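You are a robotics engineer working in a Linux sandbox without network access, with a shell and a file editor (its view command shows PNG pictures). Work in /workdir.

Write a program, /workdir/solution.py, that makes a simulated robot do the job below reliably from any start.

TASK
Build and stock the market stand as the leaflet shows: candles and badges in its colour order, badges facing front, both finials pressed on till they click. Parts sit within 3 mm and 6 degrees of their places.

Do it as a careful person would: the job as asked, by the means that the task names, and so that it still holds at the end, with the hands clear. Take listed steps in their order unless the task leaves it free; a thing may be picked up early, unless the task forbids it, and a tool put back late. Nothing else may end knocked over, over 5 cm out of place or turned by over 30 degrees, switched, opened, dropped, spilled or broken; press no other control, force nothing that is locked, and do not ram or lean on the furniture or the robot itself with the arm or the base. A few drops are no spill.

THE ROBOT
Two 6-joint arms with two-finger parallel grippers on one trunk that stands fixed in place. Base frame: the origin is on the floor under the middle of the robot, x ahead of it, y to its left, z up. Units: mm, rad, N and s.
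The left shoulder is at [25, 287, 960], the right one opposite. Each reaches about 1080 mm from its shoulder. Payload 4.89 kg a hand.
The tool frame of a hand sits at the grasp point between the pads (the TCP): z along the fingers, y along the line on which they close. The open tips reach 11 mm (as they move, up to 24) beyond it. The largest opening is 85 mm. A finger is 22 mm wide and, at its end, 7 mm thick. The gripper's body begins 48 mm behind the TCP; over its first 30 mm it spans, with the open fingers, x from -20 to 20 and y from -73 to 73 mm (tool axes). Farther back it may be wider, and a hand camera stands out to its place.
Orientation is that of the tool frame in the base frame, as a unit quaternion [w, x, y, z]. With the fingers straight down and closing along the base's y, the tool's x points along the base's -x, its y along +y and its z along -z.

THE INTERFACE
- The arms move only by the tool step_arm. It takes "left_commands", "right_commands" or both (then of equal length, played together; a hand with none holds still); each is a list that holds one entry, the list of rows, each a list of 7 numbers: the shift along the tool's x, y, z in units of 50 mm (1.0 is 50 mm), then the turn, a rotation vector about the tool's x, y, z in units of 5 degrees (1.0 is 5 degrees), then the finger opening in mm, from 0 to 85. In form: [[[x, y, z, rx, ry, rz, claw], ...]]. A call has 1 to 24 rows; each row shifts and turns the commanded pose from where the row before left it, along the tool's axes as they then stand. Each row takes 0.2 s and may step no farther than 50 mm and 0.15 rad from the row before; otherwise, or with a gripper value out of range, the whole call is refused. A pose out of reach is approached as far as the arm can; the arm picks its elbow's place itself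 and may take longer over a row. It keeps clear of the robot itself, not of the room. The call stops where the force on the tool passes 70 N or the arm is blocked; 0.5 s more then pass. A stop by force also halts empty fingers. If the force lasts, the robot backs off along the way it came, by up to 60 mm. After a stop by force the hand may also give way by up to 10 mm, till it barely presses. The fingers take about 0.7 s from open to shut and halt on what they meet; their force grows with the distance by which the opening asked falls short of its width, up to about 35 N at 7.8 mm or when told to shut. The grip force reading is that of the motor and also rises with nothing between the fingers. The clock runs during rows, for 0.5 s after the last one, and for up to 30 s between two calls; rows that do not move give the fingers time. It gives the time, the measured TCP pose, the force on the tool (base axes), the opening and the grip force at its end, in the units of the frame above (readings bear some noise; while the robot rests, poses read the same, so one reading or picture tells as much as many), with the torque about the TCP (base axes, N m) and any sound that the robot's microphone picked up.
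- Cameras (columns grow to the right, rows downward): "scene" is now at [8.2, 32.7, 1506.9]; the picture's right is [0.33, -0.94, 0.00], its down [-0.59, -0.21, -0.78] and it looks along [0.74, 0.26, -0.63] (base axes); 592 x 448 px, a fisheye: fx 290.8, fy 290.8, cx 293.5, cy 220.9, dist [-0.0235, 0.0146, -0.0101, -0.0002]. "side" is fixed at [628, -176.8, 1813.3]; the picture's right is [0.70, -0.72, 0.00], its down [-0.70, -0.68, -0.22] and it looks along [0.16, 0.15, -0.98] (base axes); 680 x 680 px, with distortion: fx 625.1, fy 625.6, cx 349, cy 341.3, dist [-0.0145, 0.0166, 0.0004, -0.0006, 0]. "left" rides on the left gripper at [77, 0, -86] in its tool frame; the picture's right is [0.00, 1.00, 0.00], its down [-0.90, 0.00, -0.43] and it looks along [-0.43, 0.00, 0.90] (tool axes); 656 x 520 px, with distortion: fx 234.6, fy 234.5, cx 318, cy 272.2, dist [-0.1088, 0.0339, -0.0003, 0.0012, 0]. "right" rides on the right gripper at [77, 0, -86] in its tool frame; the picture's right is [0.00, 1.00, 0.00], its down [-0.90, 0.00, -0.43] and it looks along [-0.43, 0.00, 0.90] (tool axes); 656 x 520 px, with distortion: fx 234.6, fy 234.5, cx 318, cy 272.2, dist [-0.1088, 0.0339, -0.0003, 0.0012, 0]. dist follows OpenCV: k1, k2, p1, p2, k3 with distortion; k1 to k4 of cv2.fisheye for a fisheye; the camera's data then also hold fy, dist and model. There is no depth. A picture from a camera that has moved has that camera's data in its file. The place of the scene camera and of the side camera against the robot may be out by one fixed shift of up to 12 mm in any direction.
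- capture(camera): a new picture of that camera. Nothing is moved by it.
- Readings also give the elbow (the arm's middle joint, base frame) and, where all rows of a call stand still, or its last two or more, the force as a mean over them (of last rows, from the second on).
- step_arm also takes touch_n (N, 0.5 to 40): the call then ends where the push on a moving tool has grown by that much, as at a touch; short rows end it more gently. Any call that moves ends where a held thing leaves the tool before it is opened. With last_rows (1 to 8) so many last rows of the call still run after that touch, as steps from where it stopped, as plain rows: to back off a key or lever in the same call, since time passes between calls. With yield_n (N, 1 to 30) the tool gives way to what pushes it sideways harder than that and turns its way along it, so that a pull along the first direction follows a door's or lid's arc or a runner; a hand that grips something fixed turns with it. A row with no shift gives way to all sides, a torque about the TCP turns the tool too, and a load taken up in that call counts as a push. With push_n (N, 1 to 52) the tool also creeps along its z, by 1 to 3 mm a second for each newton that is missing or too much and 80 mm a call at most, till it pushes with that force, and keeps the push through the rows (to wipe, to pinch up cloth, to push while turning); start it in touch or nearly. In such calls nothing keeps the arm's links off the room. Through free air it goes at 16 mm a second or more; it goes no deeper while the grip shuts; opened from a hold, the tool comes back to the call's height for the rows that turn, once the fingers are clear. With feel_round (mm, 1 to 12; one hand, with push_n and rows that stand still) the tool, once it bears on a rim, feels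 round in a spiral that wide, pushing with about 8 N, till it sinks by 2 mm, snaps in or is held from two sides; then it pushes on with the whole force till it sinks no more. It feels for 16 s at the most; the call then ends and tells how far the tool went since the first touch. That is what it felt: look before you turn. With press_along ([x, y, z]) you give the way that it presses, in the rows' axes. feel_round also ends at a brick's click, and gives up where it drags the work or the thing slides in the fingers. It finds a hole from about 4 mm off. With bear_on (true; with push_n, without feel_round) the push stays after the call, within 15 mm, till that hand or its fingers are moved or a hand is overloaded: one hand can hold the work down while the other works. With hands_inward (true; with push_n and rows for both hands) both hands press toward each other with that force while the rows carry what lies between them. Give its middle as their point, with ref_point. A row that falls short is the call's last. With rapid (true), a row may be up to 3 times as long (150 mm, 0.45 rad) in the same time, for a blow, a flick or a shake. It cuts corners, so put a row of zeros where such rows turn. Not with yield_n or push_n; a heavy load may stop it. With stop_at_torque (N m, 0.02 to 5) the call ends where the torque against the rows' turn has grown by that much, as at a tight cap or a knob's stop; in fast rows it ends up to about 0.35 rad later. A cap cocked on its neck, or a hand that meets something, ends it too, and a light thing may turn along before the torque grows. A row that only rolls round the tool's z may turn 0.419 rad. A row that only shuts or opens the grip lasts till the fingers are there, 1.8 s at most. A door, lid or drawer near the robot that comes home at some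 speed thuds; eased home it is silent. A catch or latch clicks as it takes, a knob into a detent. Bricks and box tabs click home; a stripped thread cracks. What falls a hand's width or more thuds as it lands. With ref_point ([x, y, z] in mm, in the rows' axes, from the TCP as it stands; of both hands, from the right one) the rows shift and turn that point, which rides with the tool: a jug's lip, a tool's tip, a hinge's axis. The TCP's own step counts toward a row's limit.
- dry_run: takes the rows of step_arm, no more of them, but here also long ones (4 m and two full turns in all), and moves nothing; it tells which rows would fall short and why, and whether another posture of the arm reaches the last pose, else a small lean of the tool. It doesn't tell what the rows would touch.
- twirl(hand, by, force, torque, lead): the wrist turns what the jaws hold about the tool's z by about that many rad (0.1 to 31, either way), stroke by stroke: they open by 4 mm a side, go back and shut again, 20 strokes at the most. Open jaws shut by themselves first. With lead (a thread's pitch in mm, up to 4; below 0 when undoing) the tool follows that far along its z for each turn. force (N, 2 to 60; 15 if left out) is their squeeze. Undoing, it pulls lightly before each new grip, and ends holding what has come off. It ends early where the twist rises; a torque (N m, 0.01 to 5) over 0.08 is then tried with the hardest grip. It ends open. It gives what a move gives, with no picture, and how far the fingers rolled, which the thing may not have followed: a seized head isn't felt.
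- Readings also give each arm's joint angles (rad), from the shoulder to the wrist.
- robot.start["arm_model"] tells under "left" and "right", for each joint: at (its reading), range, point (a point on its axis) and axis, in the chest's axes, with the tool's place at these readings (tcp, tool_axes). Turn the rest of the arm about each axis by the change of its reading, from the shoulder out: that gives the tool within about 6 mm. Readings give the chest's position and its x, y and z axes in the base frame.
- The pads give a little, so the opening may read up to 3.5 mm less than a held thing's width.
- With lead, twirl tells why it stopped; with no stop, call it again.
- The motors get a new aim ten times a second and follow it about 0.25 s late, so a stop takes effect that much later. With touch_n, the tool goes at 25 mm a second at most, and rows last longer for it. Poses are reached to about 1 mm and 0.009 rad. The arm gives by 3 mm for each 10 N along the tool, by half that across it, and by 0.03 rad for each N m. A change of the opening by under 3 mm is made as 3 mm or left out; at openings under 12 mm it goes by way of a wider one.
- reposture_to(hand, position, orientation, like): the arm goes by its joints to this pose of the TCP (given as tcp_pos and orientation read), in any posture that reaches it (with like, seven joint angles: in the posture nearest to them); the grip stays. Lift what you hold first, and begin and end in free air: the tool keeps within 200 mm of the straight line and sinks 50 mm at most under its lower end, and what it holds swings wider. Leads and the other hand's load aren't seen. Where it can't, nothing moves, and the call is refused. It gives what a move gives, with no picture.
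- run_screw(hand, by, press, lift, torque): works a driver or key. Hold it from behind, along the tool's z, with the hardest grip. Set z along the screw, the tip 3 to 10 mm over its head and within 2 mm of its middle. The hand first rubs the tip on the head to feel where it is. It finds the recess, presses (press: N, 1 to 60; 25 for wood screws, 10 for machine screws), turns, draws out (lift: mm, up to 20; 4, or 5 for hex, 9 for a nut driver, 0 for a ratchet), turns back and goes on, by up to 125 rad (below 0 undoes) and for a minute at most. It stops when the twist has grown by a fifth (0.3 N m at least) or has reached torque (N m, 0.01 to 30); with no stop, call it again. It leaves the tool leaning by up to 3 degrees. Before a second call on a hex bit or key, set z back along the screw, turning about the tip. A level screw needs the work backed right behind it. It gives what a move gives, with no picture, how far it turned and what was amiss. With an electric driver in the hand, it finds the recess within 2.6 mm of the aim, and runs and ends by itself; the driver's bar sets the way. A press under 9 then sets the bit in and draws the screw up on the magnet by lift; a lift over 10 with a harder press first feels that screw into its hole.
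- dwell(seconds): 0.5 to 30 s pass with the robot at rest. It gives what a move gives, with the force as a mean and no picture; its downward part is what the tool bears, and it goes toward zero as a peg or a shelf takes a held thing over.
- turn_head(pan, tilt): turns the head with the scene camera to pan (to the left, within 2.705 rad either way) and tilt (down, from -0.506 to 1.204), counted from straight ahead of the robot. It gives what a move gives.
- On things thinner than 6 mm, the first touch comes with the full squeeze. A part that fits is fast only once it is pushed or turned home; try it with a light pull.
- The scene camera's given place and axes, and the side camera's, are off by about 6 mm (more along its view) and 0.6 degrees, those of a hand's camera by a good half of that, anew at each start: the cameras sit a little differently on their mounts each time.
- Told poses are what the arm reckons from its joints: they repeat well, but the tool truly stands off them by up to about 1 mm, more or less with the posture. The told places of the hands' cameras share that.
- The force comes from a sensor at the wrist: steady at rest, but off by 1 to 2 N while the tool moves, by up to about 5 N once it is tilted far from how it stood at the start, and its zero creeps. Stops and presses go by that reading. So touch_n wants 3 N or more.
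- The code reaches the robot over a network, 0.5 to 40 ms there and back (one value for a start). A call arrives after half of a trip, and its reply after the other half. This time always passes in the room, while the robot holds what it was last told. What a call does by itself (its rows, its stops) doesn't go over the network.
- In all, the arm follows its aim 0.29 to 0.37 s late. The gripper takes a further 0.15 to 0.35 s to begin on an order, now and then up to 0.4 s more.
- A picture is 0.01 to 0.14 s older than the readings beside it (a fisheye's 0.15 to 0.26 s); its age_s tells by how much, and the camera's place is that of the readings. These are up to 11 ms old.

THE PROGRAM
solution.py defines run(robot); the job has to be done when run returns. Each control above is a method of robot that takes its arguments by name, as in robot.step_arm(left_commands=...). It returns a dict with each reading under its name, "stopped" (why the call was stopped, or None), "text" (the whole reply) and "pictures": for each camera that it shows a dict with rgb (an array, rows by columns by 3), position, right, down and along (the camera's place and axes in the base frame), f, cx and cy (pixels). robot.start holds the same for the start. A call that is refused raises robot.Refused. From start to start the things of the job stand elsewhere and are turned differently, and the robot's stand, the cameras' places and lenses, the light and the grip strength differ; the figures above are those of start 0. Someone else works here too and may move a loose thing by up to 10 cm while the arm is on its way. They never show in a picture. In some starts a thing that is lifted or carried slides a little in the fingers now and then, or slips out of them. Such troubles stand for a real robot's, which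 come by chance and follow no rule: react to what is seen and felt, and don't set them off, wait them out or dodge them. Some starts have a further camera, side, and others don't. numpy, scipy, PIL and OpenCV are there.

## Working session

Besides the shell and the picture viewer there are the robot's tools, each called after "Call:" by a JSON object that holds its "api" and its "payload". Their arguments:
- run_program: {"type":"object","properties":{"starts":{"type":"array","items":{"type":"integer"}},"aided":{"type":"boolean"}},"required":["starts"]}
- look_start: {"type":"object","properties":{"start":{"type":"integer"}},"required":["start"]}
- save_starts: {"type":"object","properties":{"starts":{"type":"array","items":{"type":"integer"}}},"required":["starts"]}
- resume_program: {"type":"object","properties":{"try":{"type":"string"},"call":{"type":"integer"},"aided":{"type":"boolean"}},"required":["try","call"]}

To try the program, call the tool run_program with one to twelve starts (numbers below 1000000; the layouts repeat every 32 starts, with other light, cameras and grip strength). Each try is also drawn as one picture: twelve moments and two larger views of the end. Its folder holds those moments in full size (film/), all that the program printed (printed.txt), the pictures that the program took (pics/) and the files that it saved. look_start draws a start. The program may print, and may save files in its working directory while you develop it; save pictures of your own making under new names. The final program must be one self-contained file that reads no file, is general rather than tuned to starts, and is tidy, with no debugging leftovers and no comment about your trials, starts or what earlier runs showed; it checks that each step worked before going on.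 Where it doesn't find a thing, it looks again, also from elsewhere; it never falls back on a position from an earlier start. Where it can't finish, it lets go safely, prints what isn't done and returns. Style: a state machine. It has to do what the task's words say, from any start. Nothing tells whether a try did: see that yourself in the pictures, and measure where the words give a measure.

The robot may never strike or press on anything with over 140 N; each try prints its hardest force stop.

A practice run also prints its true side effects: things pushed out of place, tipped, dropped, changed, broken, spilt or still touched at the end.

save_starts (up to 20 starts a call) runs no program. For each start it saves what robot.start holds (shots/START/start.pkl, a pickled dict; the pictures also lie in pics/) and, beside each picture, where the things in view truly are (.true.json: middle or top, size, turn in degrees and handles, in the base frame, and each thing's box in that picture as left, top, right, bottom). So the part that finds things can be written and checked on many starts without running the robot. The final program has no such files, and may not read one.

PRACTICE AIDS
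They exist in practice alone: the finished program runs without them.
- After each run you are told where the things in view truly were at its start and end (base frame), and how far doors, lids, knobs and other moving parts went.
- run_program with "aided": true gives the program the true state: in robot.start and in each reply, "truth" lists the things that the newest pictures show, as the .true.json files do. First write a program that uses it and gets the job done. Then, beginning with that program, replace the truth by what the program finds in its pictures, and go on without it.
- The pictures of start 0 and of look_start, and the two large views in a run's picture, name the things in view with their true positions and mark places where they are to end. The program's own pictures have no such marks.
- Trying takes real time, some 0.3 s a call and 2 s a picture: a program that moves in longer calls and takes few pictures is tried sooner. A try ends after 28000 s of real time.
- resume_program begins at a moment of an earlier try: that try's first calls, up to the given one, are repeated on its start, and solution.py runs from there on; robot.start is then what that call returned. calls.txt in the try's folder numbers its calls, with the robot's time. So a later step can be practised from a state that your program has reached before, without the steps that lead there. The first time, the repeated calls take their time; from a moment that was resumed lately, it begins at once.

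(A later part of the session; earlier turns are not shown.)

```bash
cd /workdir; cat src/a_geom.py src/b_shapes.py
```

```text
import copy
import itertools

import cv2
import numpy as np
from scipy.ndimage import distance_transform_edt, gaussian_filter1d
from scipy.spatial import cKDTree
from scipy.spatial.transform import Rotation
from scipy.stats import qmc

# ---------------------------------------------------------------------------
# Geometry helpers (mm; poses are 4 x 4 matrices)
# ---------------------------------------------------------------------------

EX, EY, EZ = np.eye(3)


def unit(v):
    v = np.asarray(v, float)
    return v / np.maximum(np.linalg.norm(v, axis=-1, keepdims=True), 1e-9)


def pose(position=(0, 0, 0), axes=None):
    T = np.eye(4)
    T[:3, 3] = position
    if axes is not None:
        T[:3, :3] = axes
    return T


def shift(x=0.0, y=0.0, z=0.0):
    return pose((x, y, z))


def spin(vector):
    """Rotation matrix of a rotation vector in rad."""
    return cv2.Rodrigues(np.asarray(vector, float))[0]


def turn(axis, degrees):
    return pose(axes=spin(np.asarray(axis, float) * np.radians(degrees)))


def rotvec(R):
    return Rotation.from_matrix(R[:3, :3]).as_rotvec()


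def inverse(T):
    return pose(-T[:3, :3].T @ T[:3, 3], T[:3, :3].T)


def carry(T, points):
    return np.asarray(points, float) @ T[:3, :3].T + T[:3, 3]


def nudged(T, twist):
    """T shifted and turned by a small twist given in its own axes."""
    return T @ pose(twist[:3], spin(twist[3:]))


def twist_between(A, B):
    D = inverse(A) @ B
    return np.r_[D[:3, 3], rotvec(D)]


def distance(A, B):
    return float(np.linalg.norm(A[:3, 3] - B[:3, 3]))


def angle(A, B):
    return float(np.degrees(np.linalg.norm(rotvec(A[:3, :3].T @ B[:3, :3]))))


def yaw_of(T):
    return float(np.degrees(np.arctan2(T[1, 0], T[0, 0])))


def lean_of(T):
    return float(np.degrees(np.arccos(np.clip(T[2, 2], -1, 1))))


def at_height(T, z):
    return pose((T[0, 3], T[1, 3], z), T[:3, :3])


# ---------------------------------------------------------------------------
# Shapes
# ---------------------------------------------------------------------------

OUTLINE, BEND, RIM, PAINT = range(4)      # kinds of edge; a bend is too blunt to show except in outline
CORNERS = np.array(list(itertools.product((-1, 1), repeat=3)))


class Shape:
    """Edges for the camera to match, boxes that hide or block, and marks of colour."""

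    def __init__(self, is_plain=lambda points: slice(None)):
        self.rows = []          # point, tangent, two faces' normals, ways and widths, kind
        self.boxes = []         # middle and half size of boxes that enclose it
        self.cores = []         # the same of boxes that it encloses
        self.rounds = []        # radius and height at both ends of turned sections
        self.marks = []         # point, colour, and weight (below 0: not of that colour)
        self.body = None        # points spread through where it shows its own colour
        self.is_plain = is_plain

    def box(self, low, high, core=1.0):
        low, high = np.array(low, float), np.array(high, float)
        self.boxes.append(np.r_[(low + high) / 2, np.abs(high - low) / 2])
        self.cores.append(self.boxes[-1] * (1, 1, 1, core, core, 1))
        return self

    def sample(self, point, tangent, face_a, face_b, kind):
        self.rows.append(np.r_[point, tangent, face_a[0], face_a[1], face_a[2],
                               face_b[0], face_b[1], face_b[2], kind])

    def edge(self, a, b, face_a, face_b, kind=OUTLINE, step=4.0):
        """A straight edge; a face is its normal, its way from the edge and its width."""
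        a, b = np.array(a, float), np.array(b, float)
        length = np.linalg.norm(b - a)
        margin = min(1.5, length * 0.3) / length
        for s in np.linspace(margin, 1 - margin, max(2, int(length / step))):
            self.sample(a + s * (b - a), unit(b - a), face_a, face_b, kind)
        return self

    def prism(self, outline, low, high, axes=np.eye(3), kind=OUTLINE, step=4.0):
        """An anticlockwise outline drawn out along the third of the axes; a hole runs clockwise."""
        u, v, w = np.asarray(axes, float)
        corners = [x * u + y * v for x, y in outline]
        for before, a, b in zip(np.roll(corners, 1, 0), corners, np.roll(corners, -1, 0)):
            along, earlier = unit(b - a), unit(a - before)
            out, length = np.cross(along, w), np.linalg.norm(b - a)
            for level, up in ((high, w), (low, -w)):
                self.edge(a + level * w, b + level * w, (up, -out, 10), (out, -up, high - low), kind, step)
            if kind == OUTLINE and np.cross(earlier, along) @ w > 0:
                self.edge(a + low * w, a + high * w, (out, along, length),
                          (np.cross(earlier, w), -earlier, np.linalg.norm(a - before)), kind, min(step, 2.0))
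        return self

    def block(self, length, width, height, step=4.0):
        x, y = length / 2, width / 2
        self.prism([(-x, -y), (x, -y), (x, y), (-x, y)], 0, height, step=step)
        return self.box((-x, -y, 0), (x, y, height))

    def slot(self, x, y, length, width, low, high):
        a, b = length / 2, width / 2
        return self.prism([(x - a, y - b), (x - a, y + b), (x + a, y + b), (x + a, y - b)],
                          low, high, kind=RIM, step=3.0)

    def bore(self, x, y, radius, low, high):
        for out in compass(int(8 + 1.5 * radius)):
            for level, up in ((high, EZ), (low, -EZ)):
                self.sample(radius * out + (x, y, level), np.cross(EZ, out),
                            (up, out, 5), (-out, -up, high - low), RIM)
        return self

    def turned(self, radius, low, high, ends=(-1, 1)):
        self.rounds.append(((radius, low), (radius, high)))
        for out in compass(int(10 + 2 * radius)):
            for end in ends:
                self.sample(radius * out + (0, 0, high if end > 0 else low), np.cross(EZ, out),
                            (end * EZ, -out, 2 * radius), (out, -end * EZ, high - low), OUTLINE)
        return self.box((-radius, -radius, low), (radius, radius, high), core=0.68)

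    def lathe(self, profile):
        """A turned surface, from the radii and heights of its profile; its first and last stretch only lead to it."""
        self.rounds += zip(profile[1:-2], profile[2:-1])
        for out in compass(30):
            points, along = [radius * out + z * EZ for radius, z in profile], np.cross(EZ, out)
            for corner, *ends in zip(points[1:], points, points[2:]):
                faces = [(sign * np.cross(along, unit(end - corner)), unit(end - corner), np.linalg.norm(end - corner))
                         for sign, end in zip((-1, 1), ends)]
                self.sample(corner, along, *faces, BEND)
        return self

    def mark(self, xs, ys, z, colour, weight, T=np.eye(4)):
        """A grid of marks that share the weight."""
        points = [(x, y, z) for x in xs for y in ys]
        self.marks += [(carry(T, p), colour, weight / len(points)) for p in points]
        return self

    def mark_top(self, length, width, z, colour, ring=0.5):
        """Marks just inside a top face, and just outside it, where its colour ends."""
        x, y = length / 2, width / 2
        xs, ys = np.linspace(5 - x, x - 5, 11), np.linspace(4 - y, y - 4, 2 + int(width / 45))
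        self.mark(xs, ys, z, colour, 1.0)
        return self.mark(xs, (-y - 8, y + 8), z, colour, -ring).mark((-x - 8, x + 8), ys, z, colour, -ring / 2)

    def done(self):
        self.rows, self.boxes, self.cores = np.array(self.rows), np.array(self.boxes), np.array(self.cores)
        self.corners = (self.boxes[:, None, :3] + CORNERS * self.boxes[:, None, 3:]).reshape(-1, 3)
        self.middle = (self.corners.min(0) + self.corners.max(0)) / 2
        volumes, spots = self.cores[:, 3:].prod(1) + 1e-9, qmc.Halton(4, scramble=False).random(200)
        cores = self.cores[np.searchsorted(np.cumsum(volumes) / volumes.sum(), spots[:, 0])]
        body = cores[:, :3] + (1.8 * spots[:, 1:] - 0.9) * cores[:, 3:]
        self.body = body[self.is_plain(body)][:96]
        return self

    def edges_from(self, eye):
        """The edge samples, with the flanks of turned sections as seen from eye."""
        flanks = Shape()
        reach, towards = np.hypot(*eye[:2]), np.arctan2(eye[1], eye[0])
        front = np.array([np.cos(towards), np.sin(towards), 0])
        for (r0, z0), (r1, z1) in self.rounds:
            grazing = (r0 + (r1 - r0) * (eye[2] - z0) / (z1 - z0)) / max(reach, 1e-6)
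            for sign in (-1, 1) if abs(grazing) < 0.85 else ():
                out = spin(sign * np.arccos(grazing) * EZ) @ front
                sight = unit(eye - r0 * out - z0 * EZ)
                flanks.edge(r0 * out + z0 * EZ, r1 * out + z1 * EZ,
                            (sight, -out, r0 + r1), (-sight, -out, r0 + r1), step=2.5)
        return np.vstack([self.rows, *flanks.rows])


def compass(count):
    return [np.array([np.cos(a), np.sin(a), 0]) for a in np.linspace(0, 2 * np.pi, count, endpoint=False)]


def finger_reach(opening):
    """How far the finger tips stand beyond the TCP."""
    return float(np.sqrt(57.5 ** 2 - (opening / 2 - 5.7) ** 2) - 33.0)


def finger_boxes(opening):
    """Middle and half size, in the tool's axes, of boxes that enclose the fingers."""
    inner, tip = opening / 2, finger_reach(opening)
    shape = Shape()
    for side in (-1, 1):
        shape.box((-11, side * inner, tip - 38), (11, side * (inner + 7.5), tip))
        shape.box((-13.5, side * (inner + 5), tip - 42), (13.5, side * (inner + 14), tip - 5))
        shape.box((-20, side * inner * 0.6, -52), (20, side * (inner + 28), tip - 37))
        shape.box((-14, side * inner, -52), (14, side * min(inner + 44, 73), tip - 52))
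    return np.array(shape.boxes)


PALM = np.array(Shape().box((-20, -73, -80), (20, 73, -48)).boxes)
HAND_BODY = np.array(Shape().box((-20, -73, -80), (20, 73, -48)).box((-42, -48, -290), (42, 48, -78))
                     .box((20, -32, -130), (102, 32, -70)).boxes)


# ---------------------------------------------------------------------------
# The kit. A part's origin is the middle of its foot; the fingers close along its y.
# ---------------------------------------------------------------------------

TABLE_Z = 740.0
TABLE = (shift(z=TABLE_Z), np.array([[1000, 0, -50, 480, 900, 50]], float))
RACK_Z = 756.0
TRAY_TOP = 16.0
ROW = np.array([-1.5, -0.5, 0.5, 1.5])
SHEET = turn(EX, 60.0)          # the leaflet's face from the middle of its foot: x right, y up the page


def base_shape():
    shape = Shape().block(300, 140, 20).mark_top(300, 140, 20, "wood")
    for x in (-1, 1):
        shape.slot(125 * x, 0, 9.9, 101, 8, 20)
        shape.edge((110 * x, -62, 20.3), (110 * x, -69, 20.3), (EZ, -x * EX, 7), (EZ, x * EX, 10), PAINT, 2)
    shape.edge((-110, -62, 20.3), (110, -62, 20.3), (EZ, -EY, 7), (EZ, EY, 10), PAINT)
    shape.mark((-125, 125), np.linspace(-40, 40, 5), 20, "dark", 0.5)
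    return shape.mark(np.linspace(-100, 100, 9), (-65,), 20, "red", 0.4)


def side_shape():
    outline = [(-50, 0), (50, 0), (50, 12), (60, 12), (60, 84), (43, 84), (43, 100), (17, 100), (17, 84),
               (0, 84), (0, 48), (-17, 48), (-17, 64), (-43, 64), (-43, 48), (-60, 48), (-60, 12), (-50, 12)]
    shape = Shape().prism(outline, -4.5, 4.5, (EX, EZ, -EY), step=3)
    for x0, x1, z0, z1 in ((-50, 50, 0, 12), (-60, 60, 12, 48), (0, 60, 48, 84),
                           (-43, -17, 48, 64), (17, 43, 84, 100)):
        shape.box((x0, -4.5, z0), (x1, 4.5, z1))
    return shape


def shelf_shape(colour):
    shape = Shape().block(280, 54, 12).mark_top(280, 54, 12, colour)
    for x in (-1, 1):
        shape.slot(125 * x, 0, 10, 27, 0, 12)
        if colour == "teal":
            shape.bore(100 * x, 0, 3.85, 0, 12)
    for i in ROW:
        if colour == "teal":
            shape.slot(44 * i, 0, 37, 2.8, 3, 12)
        else:
            shape.bore(54 * i, 0, 11.7, 0, 12)
    return shape


def sign_shape():
    shape = Shape().block(224, 16, 36).bore(-100, 0, 4.35, 0, 36).bore(100, 0, 4.35, 0, 36)
    return shape.mark_top(224, 16, 36, "white", ring=0.7).mark((-100, 100), (0,), 36, "dark", 0.2)


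def badge_shape():
    """A coloured card with a white button on its front."""
    shape = Shape(lambda points: np.hypot(points[:, 0], points[:, 2] - 28.5) > 15.5)
    return shape.block(36, 2, 56, step=3).box((-9, -5, 19.5), (9, -1, 37.5))


def candle_shape():
    shape = Shape().turned(11, 0, 78.5, (-1,)).lathe([(11, 0), (11, 78.5), (2, 85), (0, 85)])
    return shape.box((-6, -6, 78.5), (6, 6, 85), core=0.2)


def finial_shape():
    shape = Shape().lathe([(0, 0), (7.5, 0), (10, 3), (10, 13), (4, 19.5), (0, 19.5)])
    shape.box((-10, -10, 3), (10, 10, 13), core=0.68).box((-7, -7, 0), (7, 7, 19.5), core=0.3)
    return shape.mark((-4, 4), (-4, 4), 12, "red", 1.0).mark((-16, 16), (-16, 16), 8, "red", -1.0)


def tray_shape():
    shape = Shape().block(240, 290, TRAY_TOP, step=6).mark_top(240, 290, TRAY_TOP, "wood")
    for i in ROW:
        shape.slot(58 * i, -120, 37, 2.8, 4, TRAY_TOP).bore(58 * i, -55, 11.7, 4, TRAY_TOP)
    for side_x, post_x in ((35, -90), (90, -30)):
        shape.slot(side_x, 70, 9.9, 101, 4, TRAY_TOP).bore(post_x, 115, 4.2, 5, TRAY_TOP)
    return shape.mark((35, 90), (30, 70, 110), 50, "brown", 0.4)


def leaflet_shape():
    shape = Shape().prism([(-215, 0), (215, 0), (215, 300), (-215, 300)], -2, 0, SHEET[:3, :3].T, step=8)
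    for up in range(0, 300, 30):
        low, high = carry(SHEET, (-215, up, 0)), carry(SHEET, (215, up + 30, 0))
        shape.box(low, (215, 200, high[2]), core=0.0)
    across = np.linspace(45, 150, 6)
    shape.mark(across, (24, 38), 0, "reddish", 1.0, SHEET).mark(across, (52, 70), 0, "greenish", 0.7, SHEET)
    shape.mark((-195, -175, -35, -15, 10, 195), (20, 60), 0, "white", 0.5, SHEET)
    return shape.mark((-125, -105, -85), (32, 52), 0, "white", -0.3, SHEET)


SHAPES = {name: shape.done() for name, shape in {
    "base": base_shape(),
    "tray": tray_shape(),
    "leaflet": leaflet_shape(),
    "side": side_shape(),
    "candle shelf": shelf_shape("pink"),
    "badge shelf": shelf_shape("teal"),
    "sign": sign_shape(),
    "badge": badge_shape(),
    "candle": candle_shape(),
    "post": Shape().turned(3.5, 0, 11, (-1,)).turned(7, 11, 81).turned(4, 81, 118, (1,)).turned(2.6, 118, 127, (1,)),
    "finial": finial_shape(),
}.items()}


# How far a pose may be off: mm along and degrees about the thing's own axes.
SETTLED = (2.5, 2.5, 0, 0, 0, 1.2)
ON_TABLE = (8, 8, 0, 0, 0, 4)
LEANING = (8, 8, 0.3, 0.3, 0.05, 4)
ON_RACK = (8, 8, 6, 1, 6, 3)
UPRIGHT = (3, 3, 0.2, 0.05, 0.05, 0.05)
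LOOSE = (2, 2, 1.5, 1, 1.5, 1)
ANYHOW = (3, 3, 3, 4, 4, 4)
IN_SEAT = (0.4, 0.4, 0.3, 0.4, 0.3, 0.2)
WOBBLY = (0.4, 0.4, 0.4, 2.5, 0.7, 0.8)


class Thing:
    """Something in the room.

    Its pose counts from its parent, from the tool that holds it, or from the base frame. What sits
    in a seat or in the fingers has a home there, from which it strays only by its play.
    """

    def __init__(self, kind, colour, T, play=SETTLED):
        self.kind, self.colour, self.shape = kind, colour, SHAPES[kind]
        self.lay(T, play)

    def __str__(self):
        return f"{self.colour} {self.kind}"

    def world(self, view=None):
        if self.holder:
            return (view.tool if view and view.hand is self.holder else self.holder.tool) @ self.pose
        return self.parent.world() @ self.pose if self.parent else self.pose

    def solid(self, view=None):
        return self.world(view), self.shape.boxes

    def middle(self):
        return carry(self.world(), self.shape.middle)

    def lineage(self):
        return [self] + (self.parent.lineage() if self.parent else [])

    def lay(self, T, play=ANYHOW):
        """Let it lie by itself at the pose T."""
        self.pose, self.play, self.pivot = T, play, self.shape.middle
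        self.parent = self.holder = self.home = None

    def seat(self, T, parent):
        """Let it sit at the pose T, and go with the parent from now on."""
        self.lay(inverse(parent.world()) @ T, WOBBLY if self.kind == "badge" else IN_SEAT)
        self.parent, self.home, self.pivot = parent, self.pose, np.zeros(3)
```

```bash
cd /workdir; cat src/c_fit.py
```

```text
# ---------------------------------------------------------------------------
# Pictures, and fitting shapes to their edges
# ---------------------------------------------------------------------------

EDGE_NOISE = 0.8                # pixels; generous, as neighbouring samples err together
MOUNT_SPREAD = (4.0, 0.45)      # mm and degrees by which a camera may sit off its told place
POSE_SPREAD = (0.5, 0.1)        # the same for the pose that a picture was taken from

TABLE_COLOUR = np.array([163.0, 168.0, 161.0])      # what the table top is balanced to

# Colour: hue range in degrees, saturation range, brightness range.
COLOURS = {
    "wood": ((20, 70), (0.09, 0.62), (90, 999)),
    "cream": ((-180, 180), (0.0, 0.45), (110, 999)),
    "white": ((-180, 180), (0.0, 0.135), (196, 999)),
    "grey": ((-180, 180), (0.0, 0.11), (50, 215)),
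    "dark": ((-180, 180), (0.0, 1.0), (0, 150)),
    "reddish": ((-45, 12), (0.22, 1.0), (60, 999)),
    "greenish": ((90, 200), (0.14, 1.0), (30, 999)),
    "brown": ((5, 34), (0.25, 0.9), (18, 190)),
    "amber": ((16, 40), (0.45, 1.0), (70, 999)),
    "teal": ((162, 198), (0.33, 1.0), (35, 999)),
    "pink": ((-72, -10), (0.06, 0.7), (70, 999)),
    "red": ((-14, 11), (0.45, 1.0), (45, 999)),
    "orange": ((14, 40), (0.55, 1.0), (60, 999)),
    "yellow": ((40, 64), (0.5, 1.0), (70, 999)),
    "green": ((95, 156), (0.3, 1.0), (25, 999)),
    "blue": ((204, 240), (0.4, 1.0), (30, 999)),
    "purple": ((250, 296), (0.3, 1.0), (30, 999)),
}


def hsv_of(rgb):
    hsv = cv2.cvtColor(np.asarray(rgb, np.float32).reshape(-1, 1, 3), cv2.COLOR_RGB2HSV)
    return [channel.reshape(rgb.shape[:-1]) for channel in hsv[:, 0].T]


def is_colour(rgb, name):
    hue, sat, val = hsv_of(rgb)
    (h0, h1), (s0, s1), (v0, v1) = COLOURS[name]
    return ((hue - h0) % 360 <= h1 - h0) & (sat >= s0) & (sat <= s1) & (val >= v0) & (val <= v1)


def likeness(rgb, name):
    """From 0 to 1: how near colours are to the named one's hue, and how strong."""
    hue, sat, _ = hsv_of(rgb)
    off = (hue - np.mean(COLOURS[name][0]) + 180) % 360 - 180
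    return np.exp(-(off / 24) ** 2) * np.clip((sat - 0.05) / 0.3, 0, 1)


def level_grid(xs, ys, cell, z):
    x, y = np.meshgrid(np.arange(*xs, cell), np.arange(*ys, cell), indexing="ij")
    return np.stack([x, y, np.full_like(x, z)], -1)


def camera_pose(picture):
    u, _, vt = np.linalg.svd(np.array([picture["right"], picture["down"], picture["along"]], float).T)
    return pose(picture["position"], u @ vt)


class View:
    """A hand camera's picture with the pose that it was taken from."""

    def __init__(self, hand, picture, opening):
        self.hand, self.opening = hand, opening
        self.rgb = np.asarray(picture["rgb"], np.float32)
        self.told_tool = camera_pose(picture) @ inverse(hand.told_mount)
        self.focal = np.array([picture["f"], picture.get("fy", picture["f"])], float)
        self.centre = np.array([picture["cx"], picture["cy"]], float)
        self.dist = np.r_[picture.get("dist", []), np.zeros(5)][:5]
        self.wobble = np.zeros(6)
        self.balance()

    def balance(self):
        """Even out exposure and colour cast by the grey of the table top."""
        points = level_grid((620, 1060), (-520, 560), 10.0, TABLE_Z).reshape(-1, 3)
        seen = self.colours(self.pixels(points[self.shows(points)]))
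        grey = seen[(seen.min(1) > 0.78 * seen.max(1)) & (seen[:, 1] > seen[:, 0] - 8) & (seen[:, 1] < 225)]
        if len(grey) > 300:
            self.hand.gain = (TABLE_COLOUR / np.median(grey, 0)).astype(np.float32)
        self.rgb = self.rgb * self.hand.gain

    @property
    def eye(self):
        return nudged(self.told_tool @ self.hand.mount, self.wobble)

    @property
    def tool(self):
        return self.eye @ inverse(self.hand.mount)

    def lens(self, local):
        """Pixels of points given in the camera's axes."""
        k1, k2, p1, p2, k3 = self.dist
        depth = np.maximum(local[..., 2], 1.0)
        x, y = local[..., 0] / depth, local[..., 1] / depth
        r2 = np.minimum(x * x + y * y, 3.5)
        radial = 1 + r2 * (k1 + r2 * (k2 + r2 * k3))
        bent = np.stack([x * radial + 2 * p1 * x * y + p2 * (r2 + 2 * x * x),
                         y * radial + p1 * (r2 + 2 * y * y) + 2 * p2 * x * y], -1)
        return np.clip(bent, -9, 9) * self.focal + self.centre

    def pixels(self, points):
        return self.lens(carry(inverse(self.eye), points))

    def inside(self, uv, margin=6):
        height, width = self.rgb.shape[:2]
        return ((uv[..., 0] > margin) & (uv[..., 0] < width - 1 - margin)
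                & (uv[..., 1] > margin) & (uv[..., 1] < height - 1 - margin))

    def shows(self, points):
        """Which points are in the picture and not behind the gripper."""
        gripper = np.vstack([finger_boxes(self.opening), PALM])
        shown = self.inside(self.pixels(points))
        shown[shown] = ~hidden(self.eye[:3, 3], points[shown], [(self.tool, gripper)], 1.0, 2.0)
        return shown

    def moved_to(self, tool):
        """A stand-in for the view that the camera would have with the tool there."""
        view = copy.copy(self)
        view.told_tool, view.wobble = tool, np.zeros(6)
        return view

    def coverage(self, thing):
        """How much of a thing is in sight, and how large."""
        points = carry(thing.world(), thing.shape.rows[::3, :3])
        return (self.shows(points) / np.linalg.norm(points - self.eye[:3, 3], axis=1) ** 0.5).sum()

    def colours(self, uv):
        flat = uv.reshape(-1, 2).astype(np.float32)
        padded = np.zeros((-(-max(len(flat), 1) // 512) * 512, 2), np.float32)
        padded[:len(flat)] = flat
        out = cv2.remap(self.rgb, padded.reshape(-1, 512, 2), None, cv2.INTER_LINEAR,
                        borderMode=cv2.BORDER_REPLICATE)
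        return out.reshape(-1, 3)[:len(flat)].reshape(*uv.shape[:-1], 3)


def hidden(eye, points, solids, grow, slack):
    """Which points are hidden from eye by the solids, each a pose with its boxes."""
    blocked = np.zeros(len(points), bool)
    for T, boxes in solids:
        back = inverse(T)
        start = carry(back, eye)
        ray = carry(back, points) - start
        length = np.linalg.norm(ray, axis=1)
        ray = np.where(np.abs(ray) < 1e-6, 1e-6, ray)[:, None]
        half = np.maximum(boxes[:, 3:] + grow, 0.05)
        a, b = (boxes[:, :3] - half - start) / ray, (boxes[:, :3] + half - start) / ray
        enter, leave = np.minimum(a, b).max(2), np.maximum(a, b).min(2)
        blocked |= ((enter < leave) & (leave > 0) & (enter < (1 - slack / length)[:, None])).any(1)
    return blocked


def screens(view, thing, others):
    """The solids that may hide a thing: the other things, and the other hand if that holds it."""
    hand = thing.holder
    return ([other.solid(view) for other in others if other is not thing]
            + (hand.solids(hand.tool, hand.opening) if hand and hand is not view.hand else []))


def visible_edges(view, thing, others):
    """A thing's edge samples that the view shows: rows, pixels, outward normals, creases and trust."""
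    T, eye = thing.world(view), view.eye[:3, 3]
    local_eye = carry(inverse(T), eye)
    rows = thing.shape.edges_from(local_eye)
    sight = unit(local_eye - rows[:, :3])
    shows_a, shows_b = (sight * rows[:, 6:9]).sum(1) > 0.03, (sight * rows[:, 13:16]).sum(1) > 0.03
    keep = np.choose(rows[:, 20].astype(int), [shows_a | shows_b, shows_a ^ shows_b, shows_a, shows_a])
    keep &= view.shows(carry(T, rows[:, :3]))
    rows, shows_a, shows_b = rows[keep], shows_a[keep], shows_b[keep]
    world = carry(T, rows[:, :3])
    uv = view.pixels(world)
    along = view.pixels(carry(T, rows[:, :3] + rows[:, 3:6])) - uv
    normal = unit(along[:, ::-1] * (1, -1))
    width_a, width_b = [((view.pixels(carry(T, rows[:, :3] + rows[:, i:i + 3] * rows[:, i + 3:i + 4])) - uv)
                         * normal).sum(1) for i in (9, 16)]
    normal *= -np.sign(np.where(shows_a, width_a, width_b))[:, None]
    narrow = (shows_a & (np.abs(width_a) < 2.2)) | (shows_b & (np.abs(width_b) < 2.2) & (rows[:, 20] == OUTLINE))
    narrow &= rows[:, 20] != BEND
    crease = shows_a & shows_b & (rows[:, 20] == OUTLINE)
    keep = (np.linalg.norm(along, axis=1) > 0.25) & ~(narrow & crease)
    keep &= ~hidden(eye, world, [(T, thing.shape.cores)], -0.4, 1.2)
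    keep &= ~hidden(eye, world, screens(view, thing, others), 0.3, 3.0)
    trust = np.where(narrow, 0.4, 1.0) * np.where(crease, 0.6, 1.0)
    return rows[keep], uv[keep], normal[keep], crease[keep], trust[keep]


class Match:
    """For each of a thing's edge samples in a view, the edges within reach pixels that could be it."""

    def __init__(self, view, thing, others, reach):
        self.view, self.thing = view, thing
        rows, uv, self.normal, self.crease, trust = visible_edges(view, thing, others)
        self.points, kind = rows[:, :3], rows[:, 20]
        if len(rows) == 0:
            return
        across = np.arange(-reach - 3, reach + 3.1, 0.5)
        tangent = self.normal[:, ::-1] * (1, -1)
        grid = (uv[:, None, None] + across[None, :, None, None] * self.normal[:, None, None]
                + np.array([-1.5, -0.5, 0.5, 1.5])[None, None, :, None] * tangent[:, None, None])
        profile = view.colours(grid).mean(2)
        slope = 2 * gaussian_filter1d(profile, 1.3, axis=1, order=1, mode="nearest")
        strength = np.linalg.norm(slope, axis=2)
        own = is_colour(profile, thing.colour)
        if (kind == PAINT).any():
            own = np.where((kind == PAINT)[:, None], is_colour(profile, "red"), own | is_colour(profile, "red"))
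        here, before, after = strength[:, 6:-6], strength[:, 5:-7], strength[:, 7:-5]
        good = (here > before) & (here >= after) & (here > 4.0)
        good &= (kind != RIM)[:, None] | (slope[:, 6:-6].sum(2) < 0)
        # Light thrown up from below tints a held part and a candle's flank, so their colour counts for less.
        tinted = thing.holder or (thing.kind == "candle" and not thing.parent)
        score = good * here * np.where(own[:, 3:-9] | own[:, 1:-11], 1.0, 0.25 if tinted else 0.0)
        score = np.where(score > 0.3 * score.max(1, keepdims=True), score, 0.0)
        offset = across[6:-6] + 0.25 * (before - after) / np.minimum(before + after - 2 * here, -1e-6)
        best = np.argsort(-score, 1)[:, :3]
        score = np.take_along_axis(score, best, 1)
        self.found = ((uv * self.normal).sum(1)[:, None]
                      + np.where(score > 0, np.take_along_axis(offset, best, 1), 1e3))
        self.trust = trust[:, None] * np.minimum(score / 15.0, 1.0)

    def errors(self):
        """Pixels from each sample to its nearest candidate, their weights, and the samples in the camera's axes."""
        local = carry(inverse(self.view.eye) @ self.thing.world(self.view), self.points)
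        errors = self.found - (self.view.lens(local) * self.normal).sum(1)[:, None]
        nearest = np.abs(errors).argmin(1)[:, None]
        return np.take_along_axis(errors, nearest, 1)[:, 0], np.take_along_axis(self.trust, nearest, 1)[:, 0], local


def matches_of(views, things, others, reach):
    found = [Match(view, thing, others, reach) for view in views for thing in things]
    return [match for match in found if len(match.points)]


def outline_errors(views, things, others):
    """Pixels from each of the things' outline samples in sight to an edge of the pictures."""
    return np.abs([error for m in matches_of(views, things, others, 2) for error in m.errors()[0][~m.crease]])


def agreement(views, things, others):
    errors = outline_errors(views, things, others)
    return (errors < 1.2).sum() / max(len(errors), 10)


def merit(views, things, others):
    return np.maximum(1 - (outline_errors(views, things, others) / 1.3) ** 2, -0.5).sum()


def presence(views, thing, others, unseen=0.0):
    """The share of a thing's body that has its colour, as far as the views show it other than edge-on."""
    coloured = in_sight = 0.0
    for view in views:
        points = carry(thing.world(view), thing.shape.body)
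        uv = view.pixels(points)
        if np.linalg.eigvalsh(np.cov(uv.T))[0] > 1.5:
            seen = view.shows(points) & ~hidden(view.eye[:3, 3], points, screens(view, thing, others), 0.0, 1.0)
            in_sight += seen.mean()
            coloured += (seen & is_colour(view.colours(uv), thing.colour)).mean()
    return coloured / in_sight if in_sight > 0.1 else unseen


def is_missing(views, thing, others):
    return presence(views, thing, others, unseen=1.0) < 0.3


def fit(views, free, others, reaches=(6, 3, 2), calibrate=False):
    """Move things until their edges lie on those of the pictures.

    free maps each thing to the spread that its pose may have: mm along and degrees about its
    own axes. With calibrate the cameras' mounts move too.
    """
    hands = list(dict.fromkeys(view.hand for view in views)) if calibrate else []
    owners = {**free, **dict.fromkeys(views, POSE_SPREAD), **dict.fromkeys(hands, MOUNT_SPREAD)}
    column = {owner: slice(6 * i, 6 * i + 6) for i, owner in enumerate(owners)}
    spread = np.array([np.repeat(values, 6 // len(values)) for values in owners.values()], float)
    stiffness = 1 / np.maximum(np.c_[spread[:, :3], np.radians(spread[:, 3:])].ravel(), 1e-6) ** 2
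    start = {thing: (thing.pose if thing.home is None else thing.home) @ pose(thing.pivot) for thing in free}

    for reach in reaches:
        matches = matches_of(views, free, others, reach)
        for cutoff in np.geomspace(reach + 1.0, max(1.2, reach / 3), 4):
            drift = np.concatenate([twist_between(start[t], t.pose @ pose(t.pivot)) for t in free]
                                   + [v.wobble for v in views] + [twist_between(h.told_mount, h.mount) for h in hands])
            H, g = np.diag(stiffness), -stiffness * drift
            for match in matches:
                view = match.view
                error, weight, local = match.errors()
                weight = weight * np.maximum(1 - (error / cutoff) ** 2, 0) ** 2 / EDGE_NOISE ** 2
                uv = view.lens(local)
                slope = np.stack([((view.lens(local + 0.05 * e) - uv) * match.normal).sum(1) / 0.05
                                  for e in np.eye(3)], 1)
                blocks = {}
                for thing in match.thing.lineage():
                    if thing in free:
                        frame = inverse(view.eye) @ thing.world(view) @ pose(thing.pivot)
                        own = slope @ frame[:3, :3]
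                        blocks[thing] = np.c_[own, np.cross(carry(inverse(frame), local), own)]
                if match.thing.holder is not view.hand:
                    for owner in (view, view.hand) if calibrate else (view,):
                        blocks[owner] = -np.c_[slope, np.cross(local, slope)]
                J, used = np.hstack(list(blocks.values())), np.r_[tuple(column[owner] for owner in blocks)]
                H[np.ix_(used, used)] += J.T @ (J * weight[:, None])
                g[used] += J.T @ (weight * np.clip(error, -50, 50))
            step = np.linalg.solve(H, g)
            for thing in free:
                thing.pose = nudged(thing.pose @ pose(thing.pivot), step[column[thing]]) @ pose(-thing.pivot)
            for view in views:
                view.wobble = view.wobble + step[column[view]]
            for hand in hands:
                hand.mount = nudged(hand.mount, step[column[hand]])


def refit(views, lead, starts, spread, others, reaches):
    """Fit a thing, with what it carries, from other starting poses; it takes the best if that is clearly better."""
    group = [thing for thing in others if lead in thing.lineage()]
    free = {**{thing: thing.play for thing in group}, lead: spread}

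    def state():
        return [thing.pose for thing in group], [view.wobble for view in views], lead.home

    def restore(poses, wobbles, home):
        lead.home = home
        for thing, T in zip(group, poses):
            thing.pose = T
        for view, wobble in zip(views, wobbles):
            view.wobble = wobble

    first = best = state()
    most = merit(views, group, others)
    most += 4 + 0.1 * abs(most)
    for start in starts:
        restore(first[0], [np.zeros(6)] * len(views), None)
        lead.pose = start
        fit(views, free, others, reaches)
        lead.home = None if first[2] is None else lead.pose
        score = merit(views, group, others)
        if score > most:
            best, most = state(), score
    restore(*best)
    return best is not first
```

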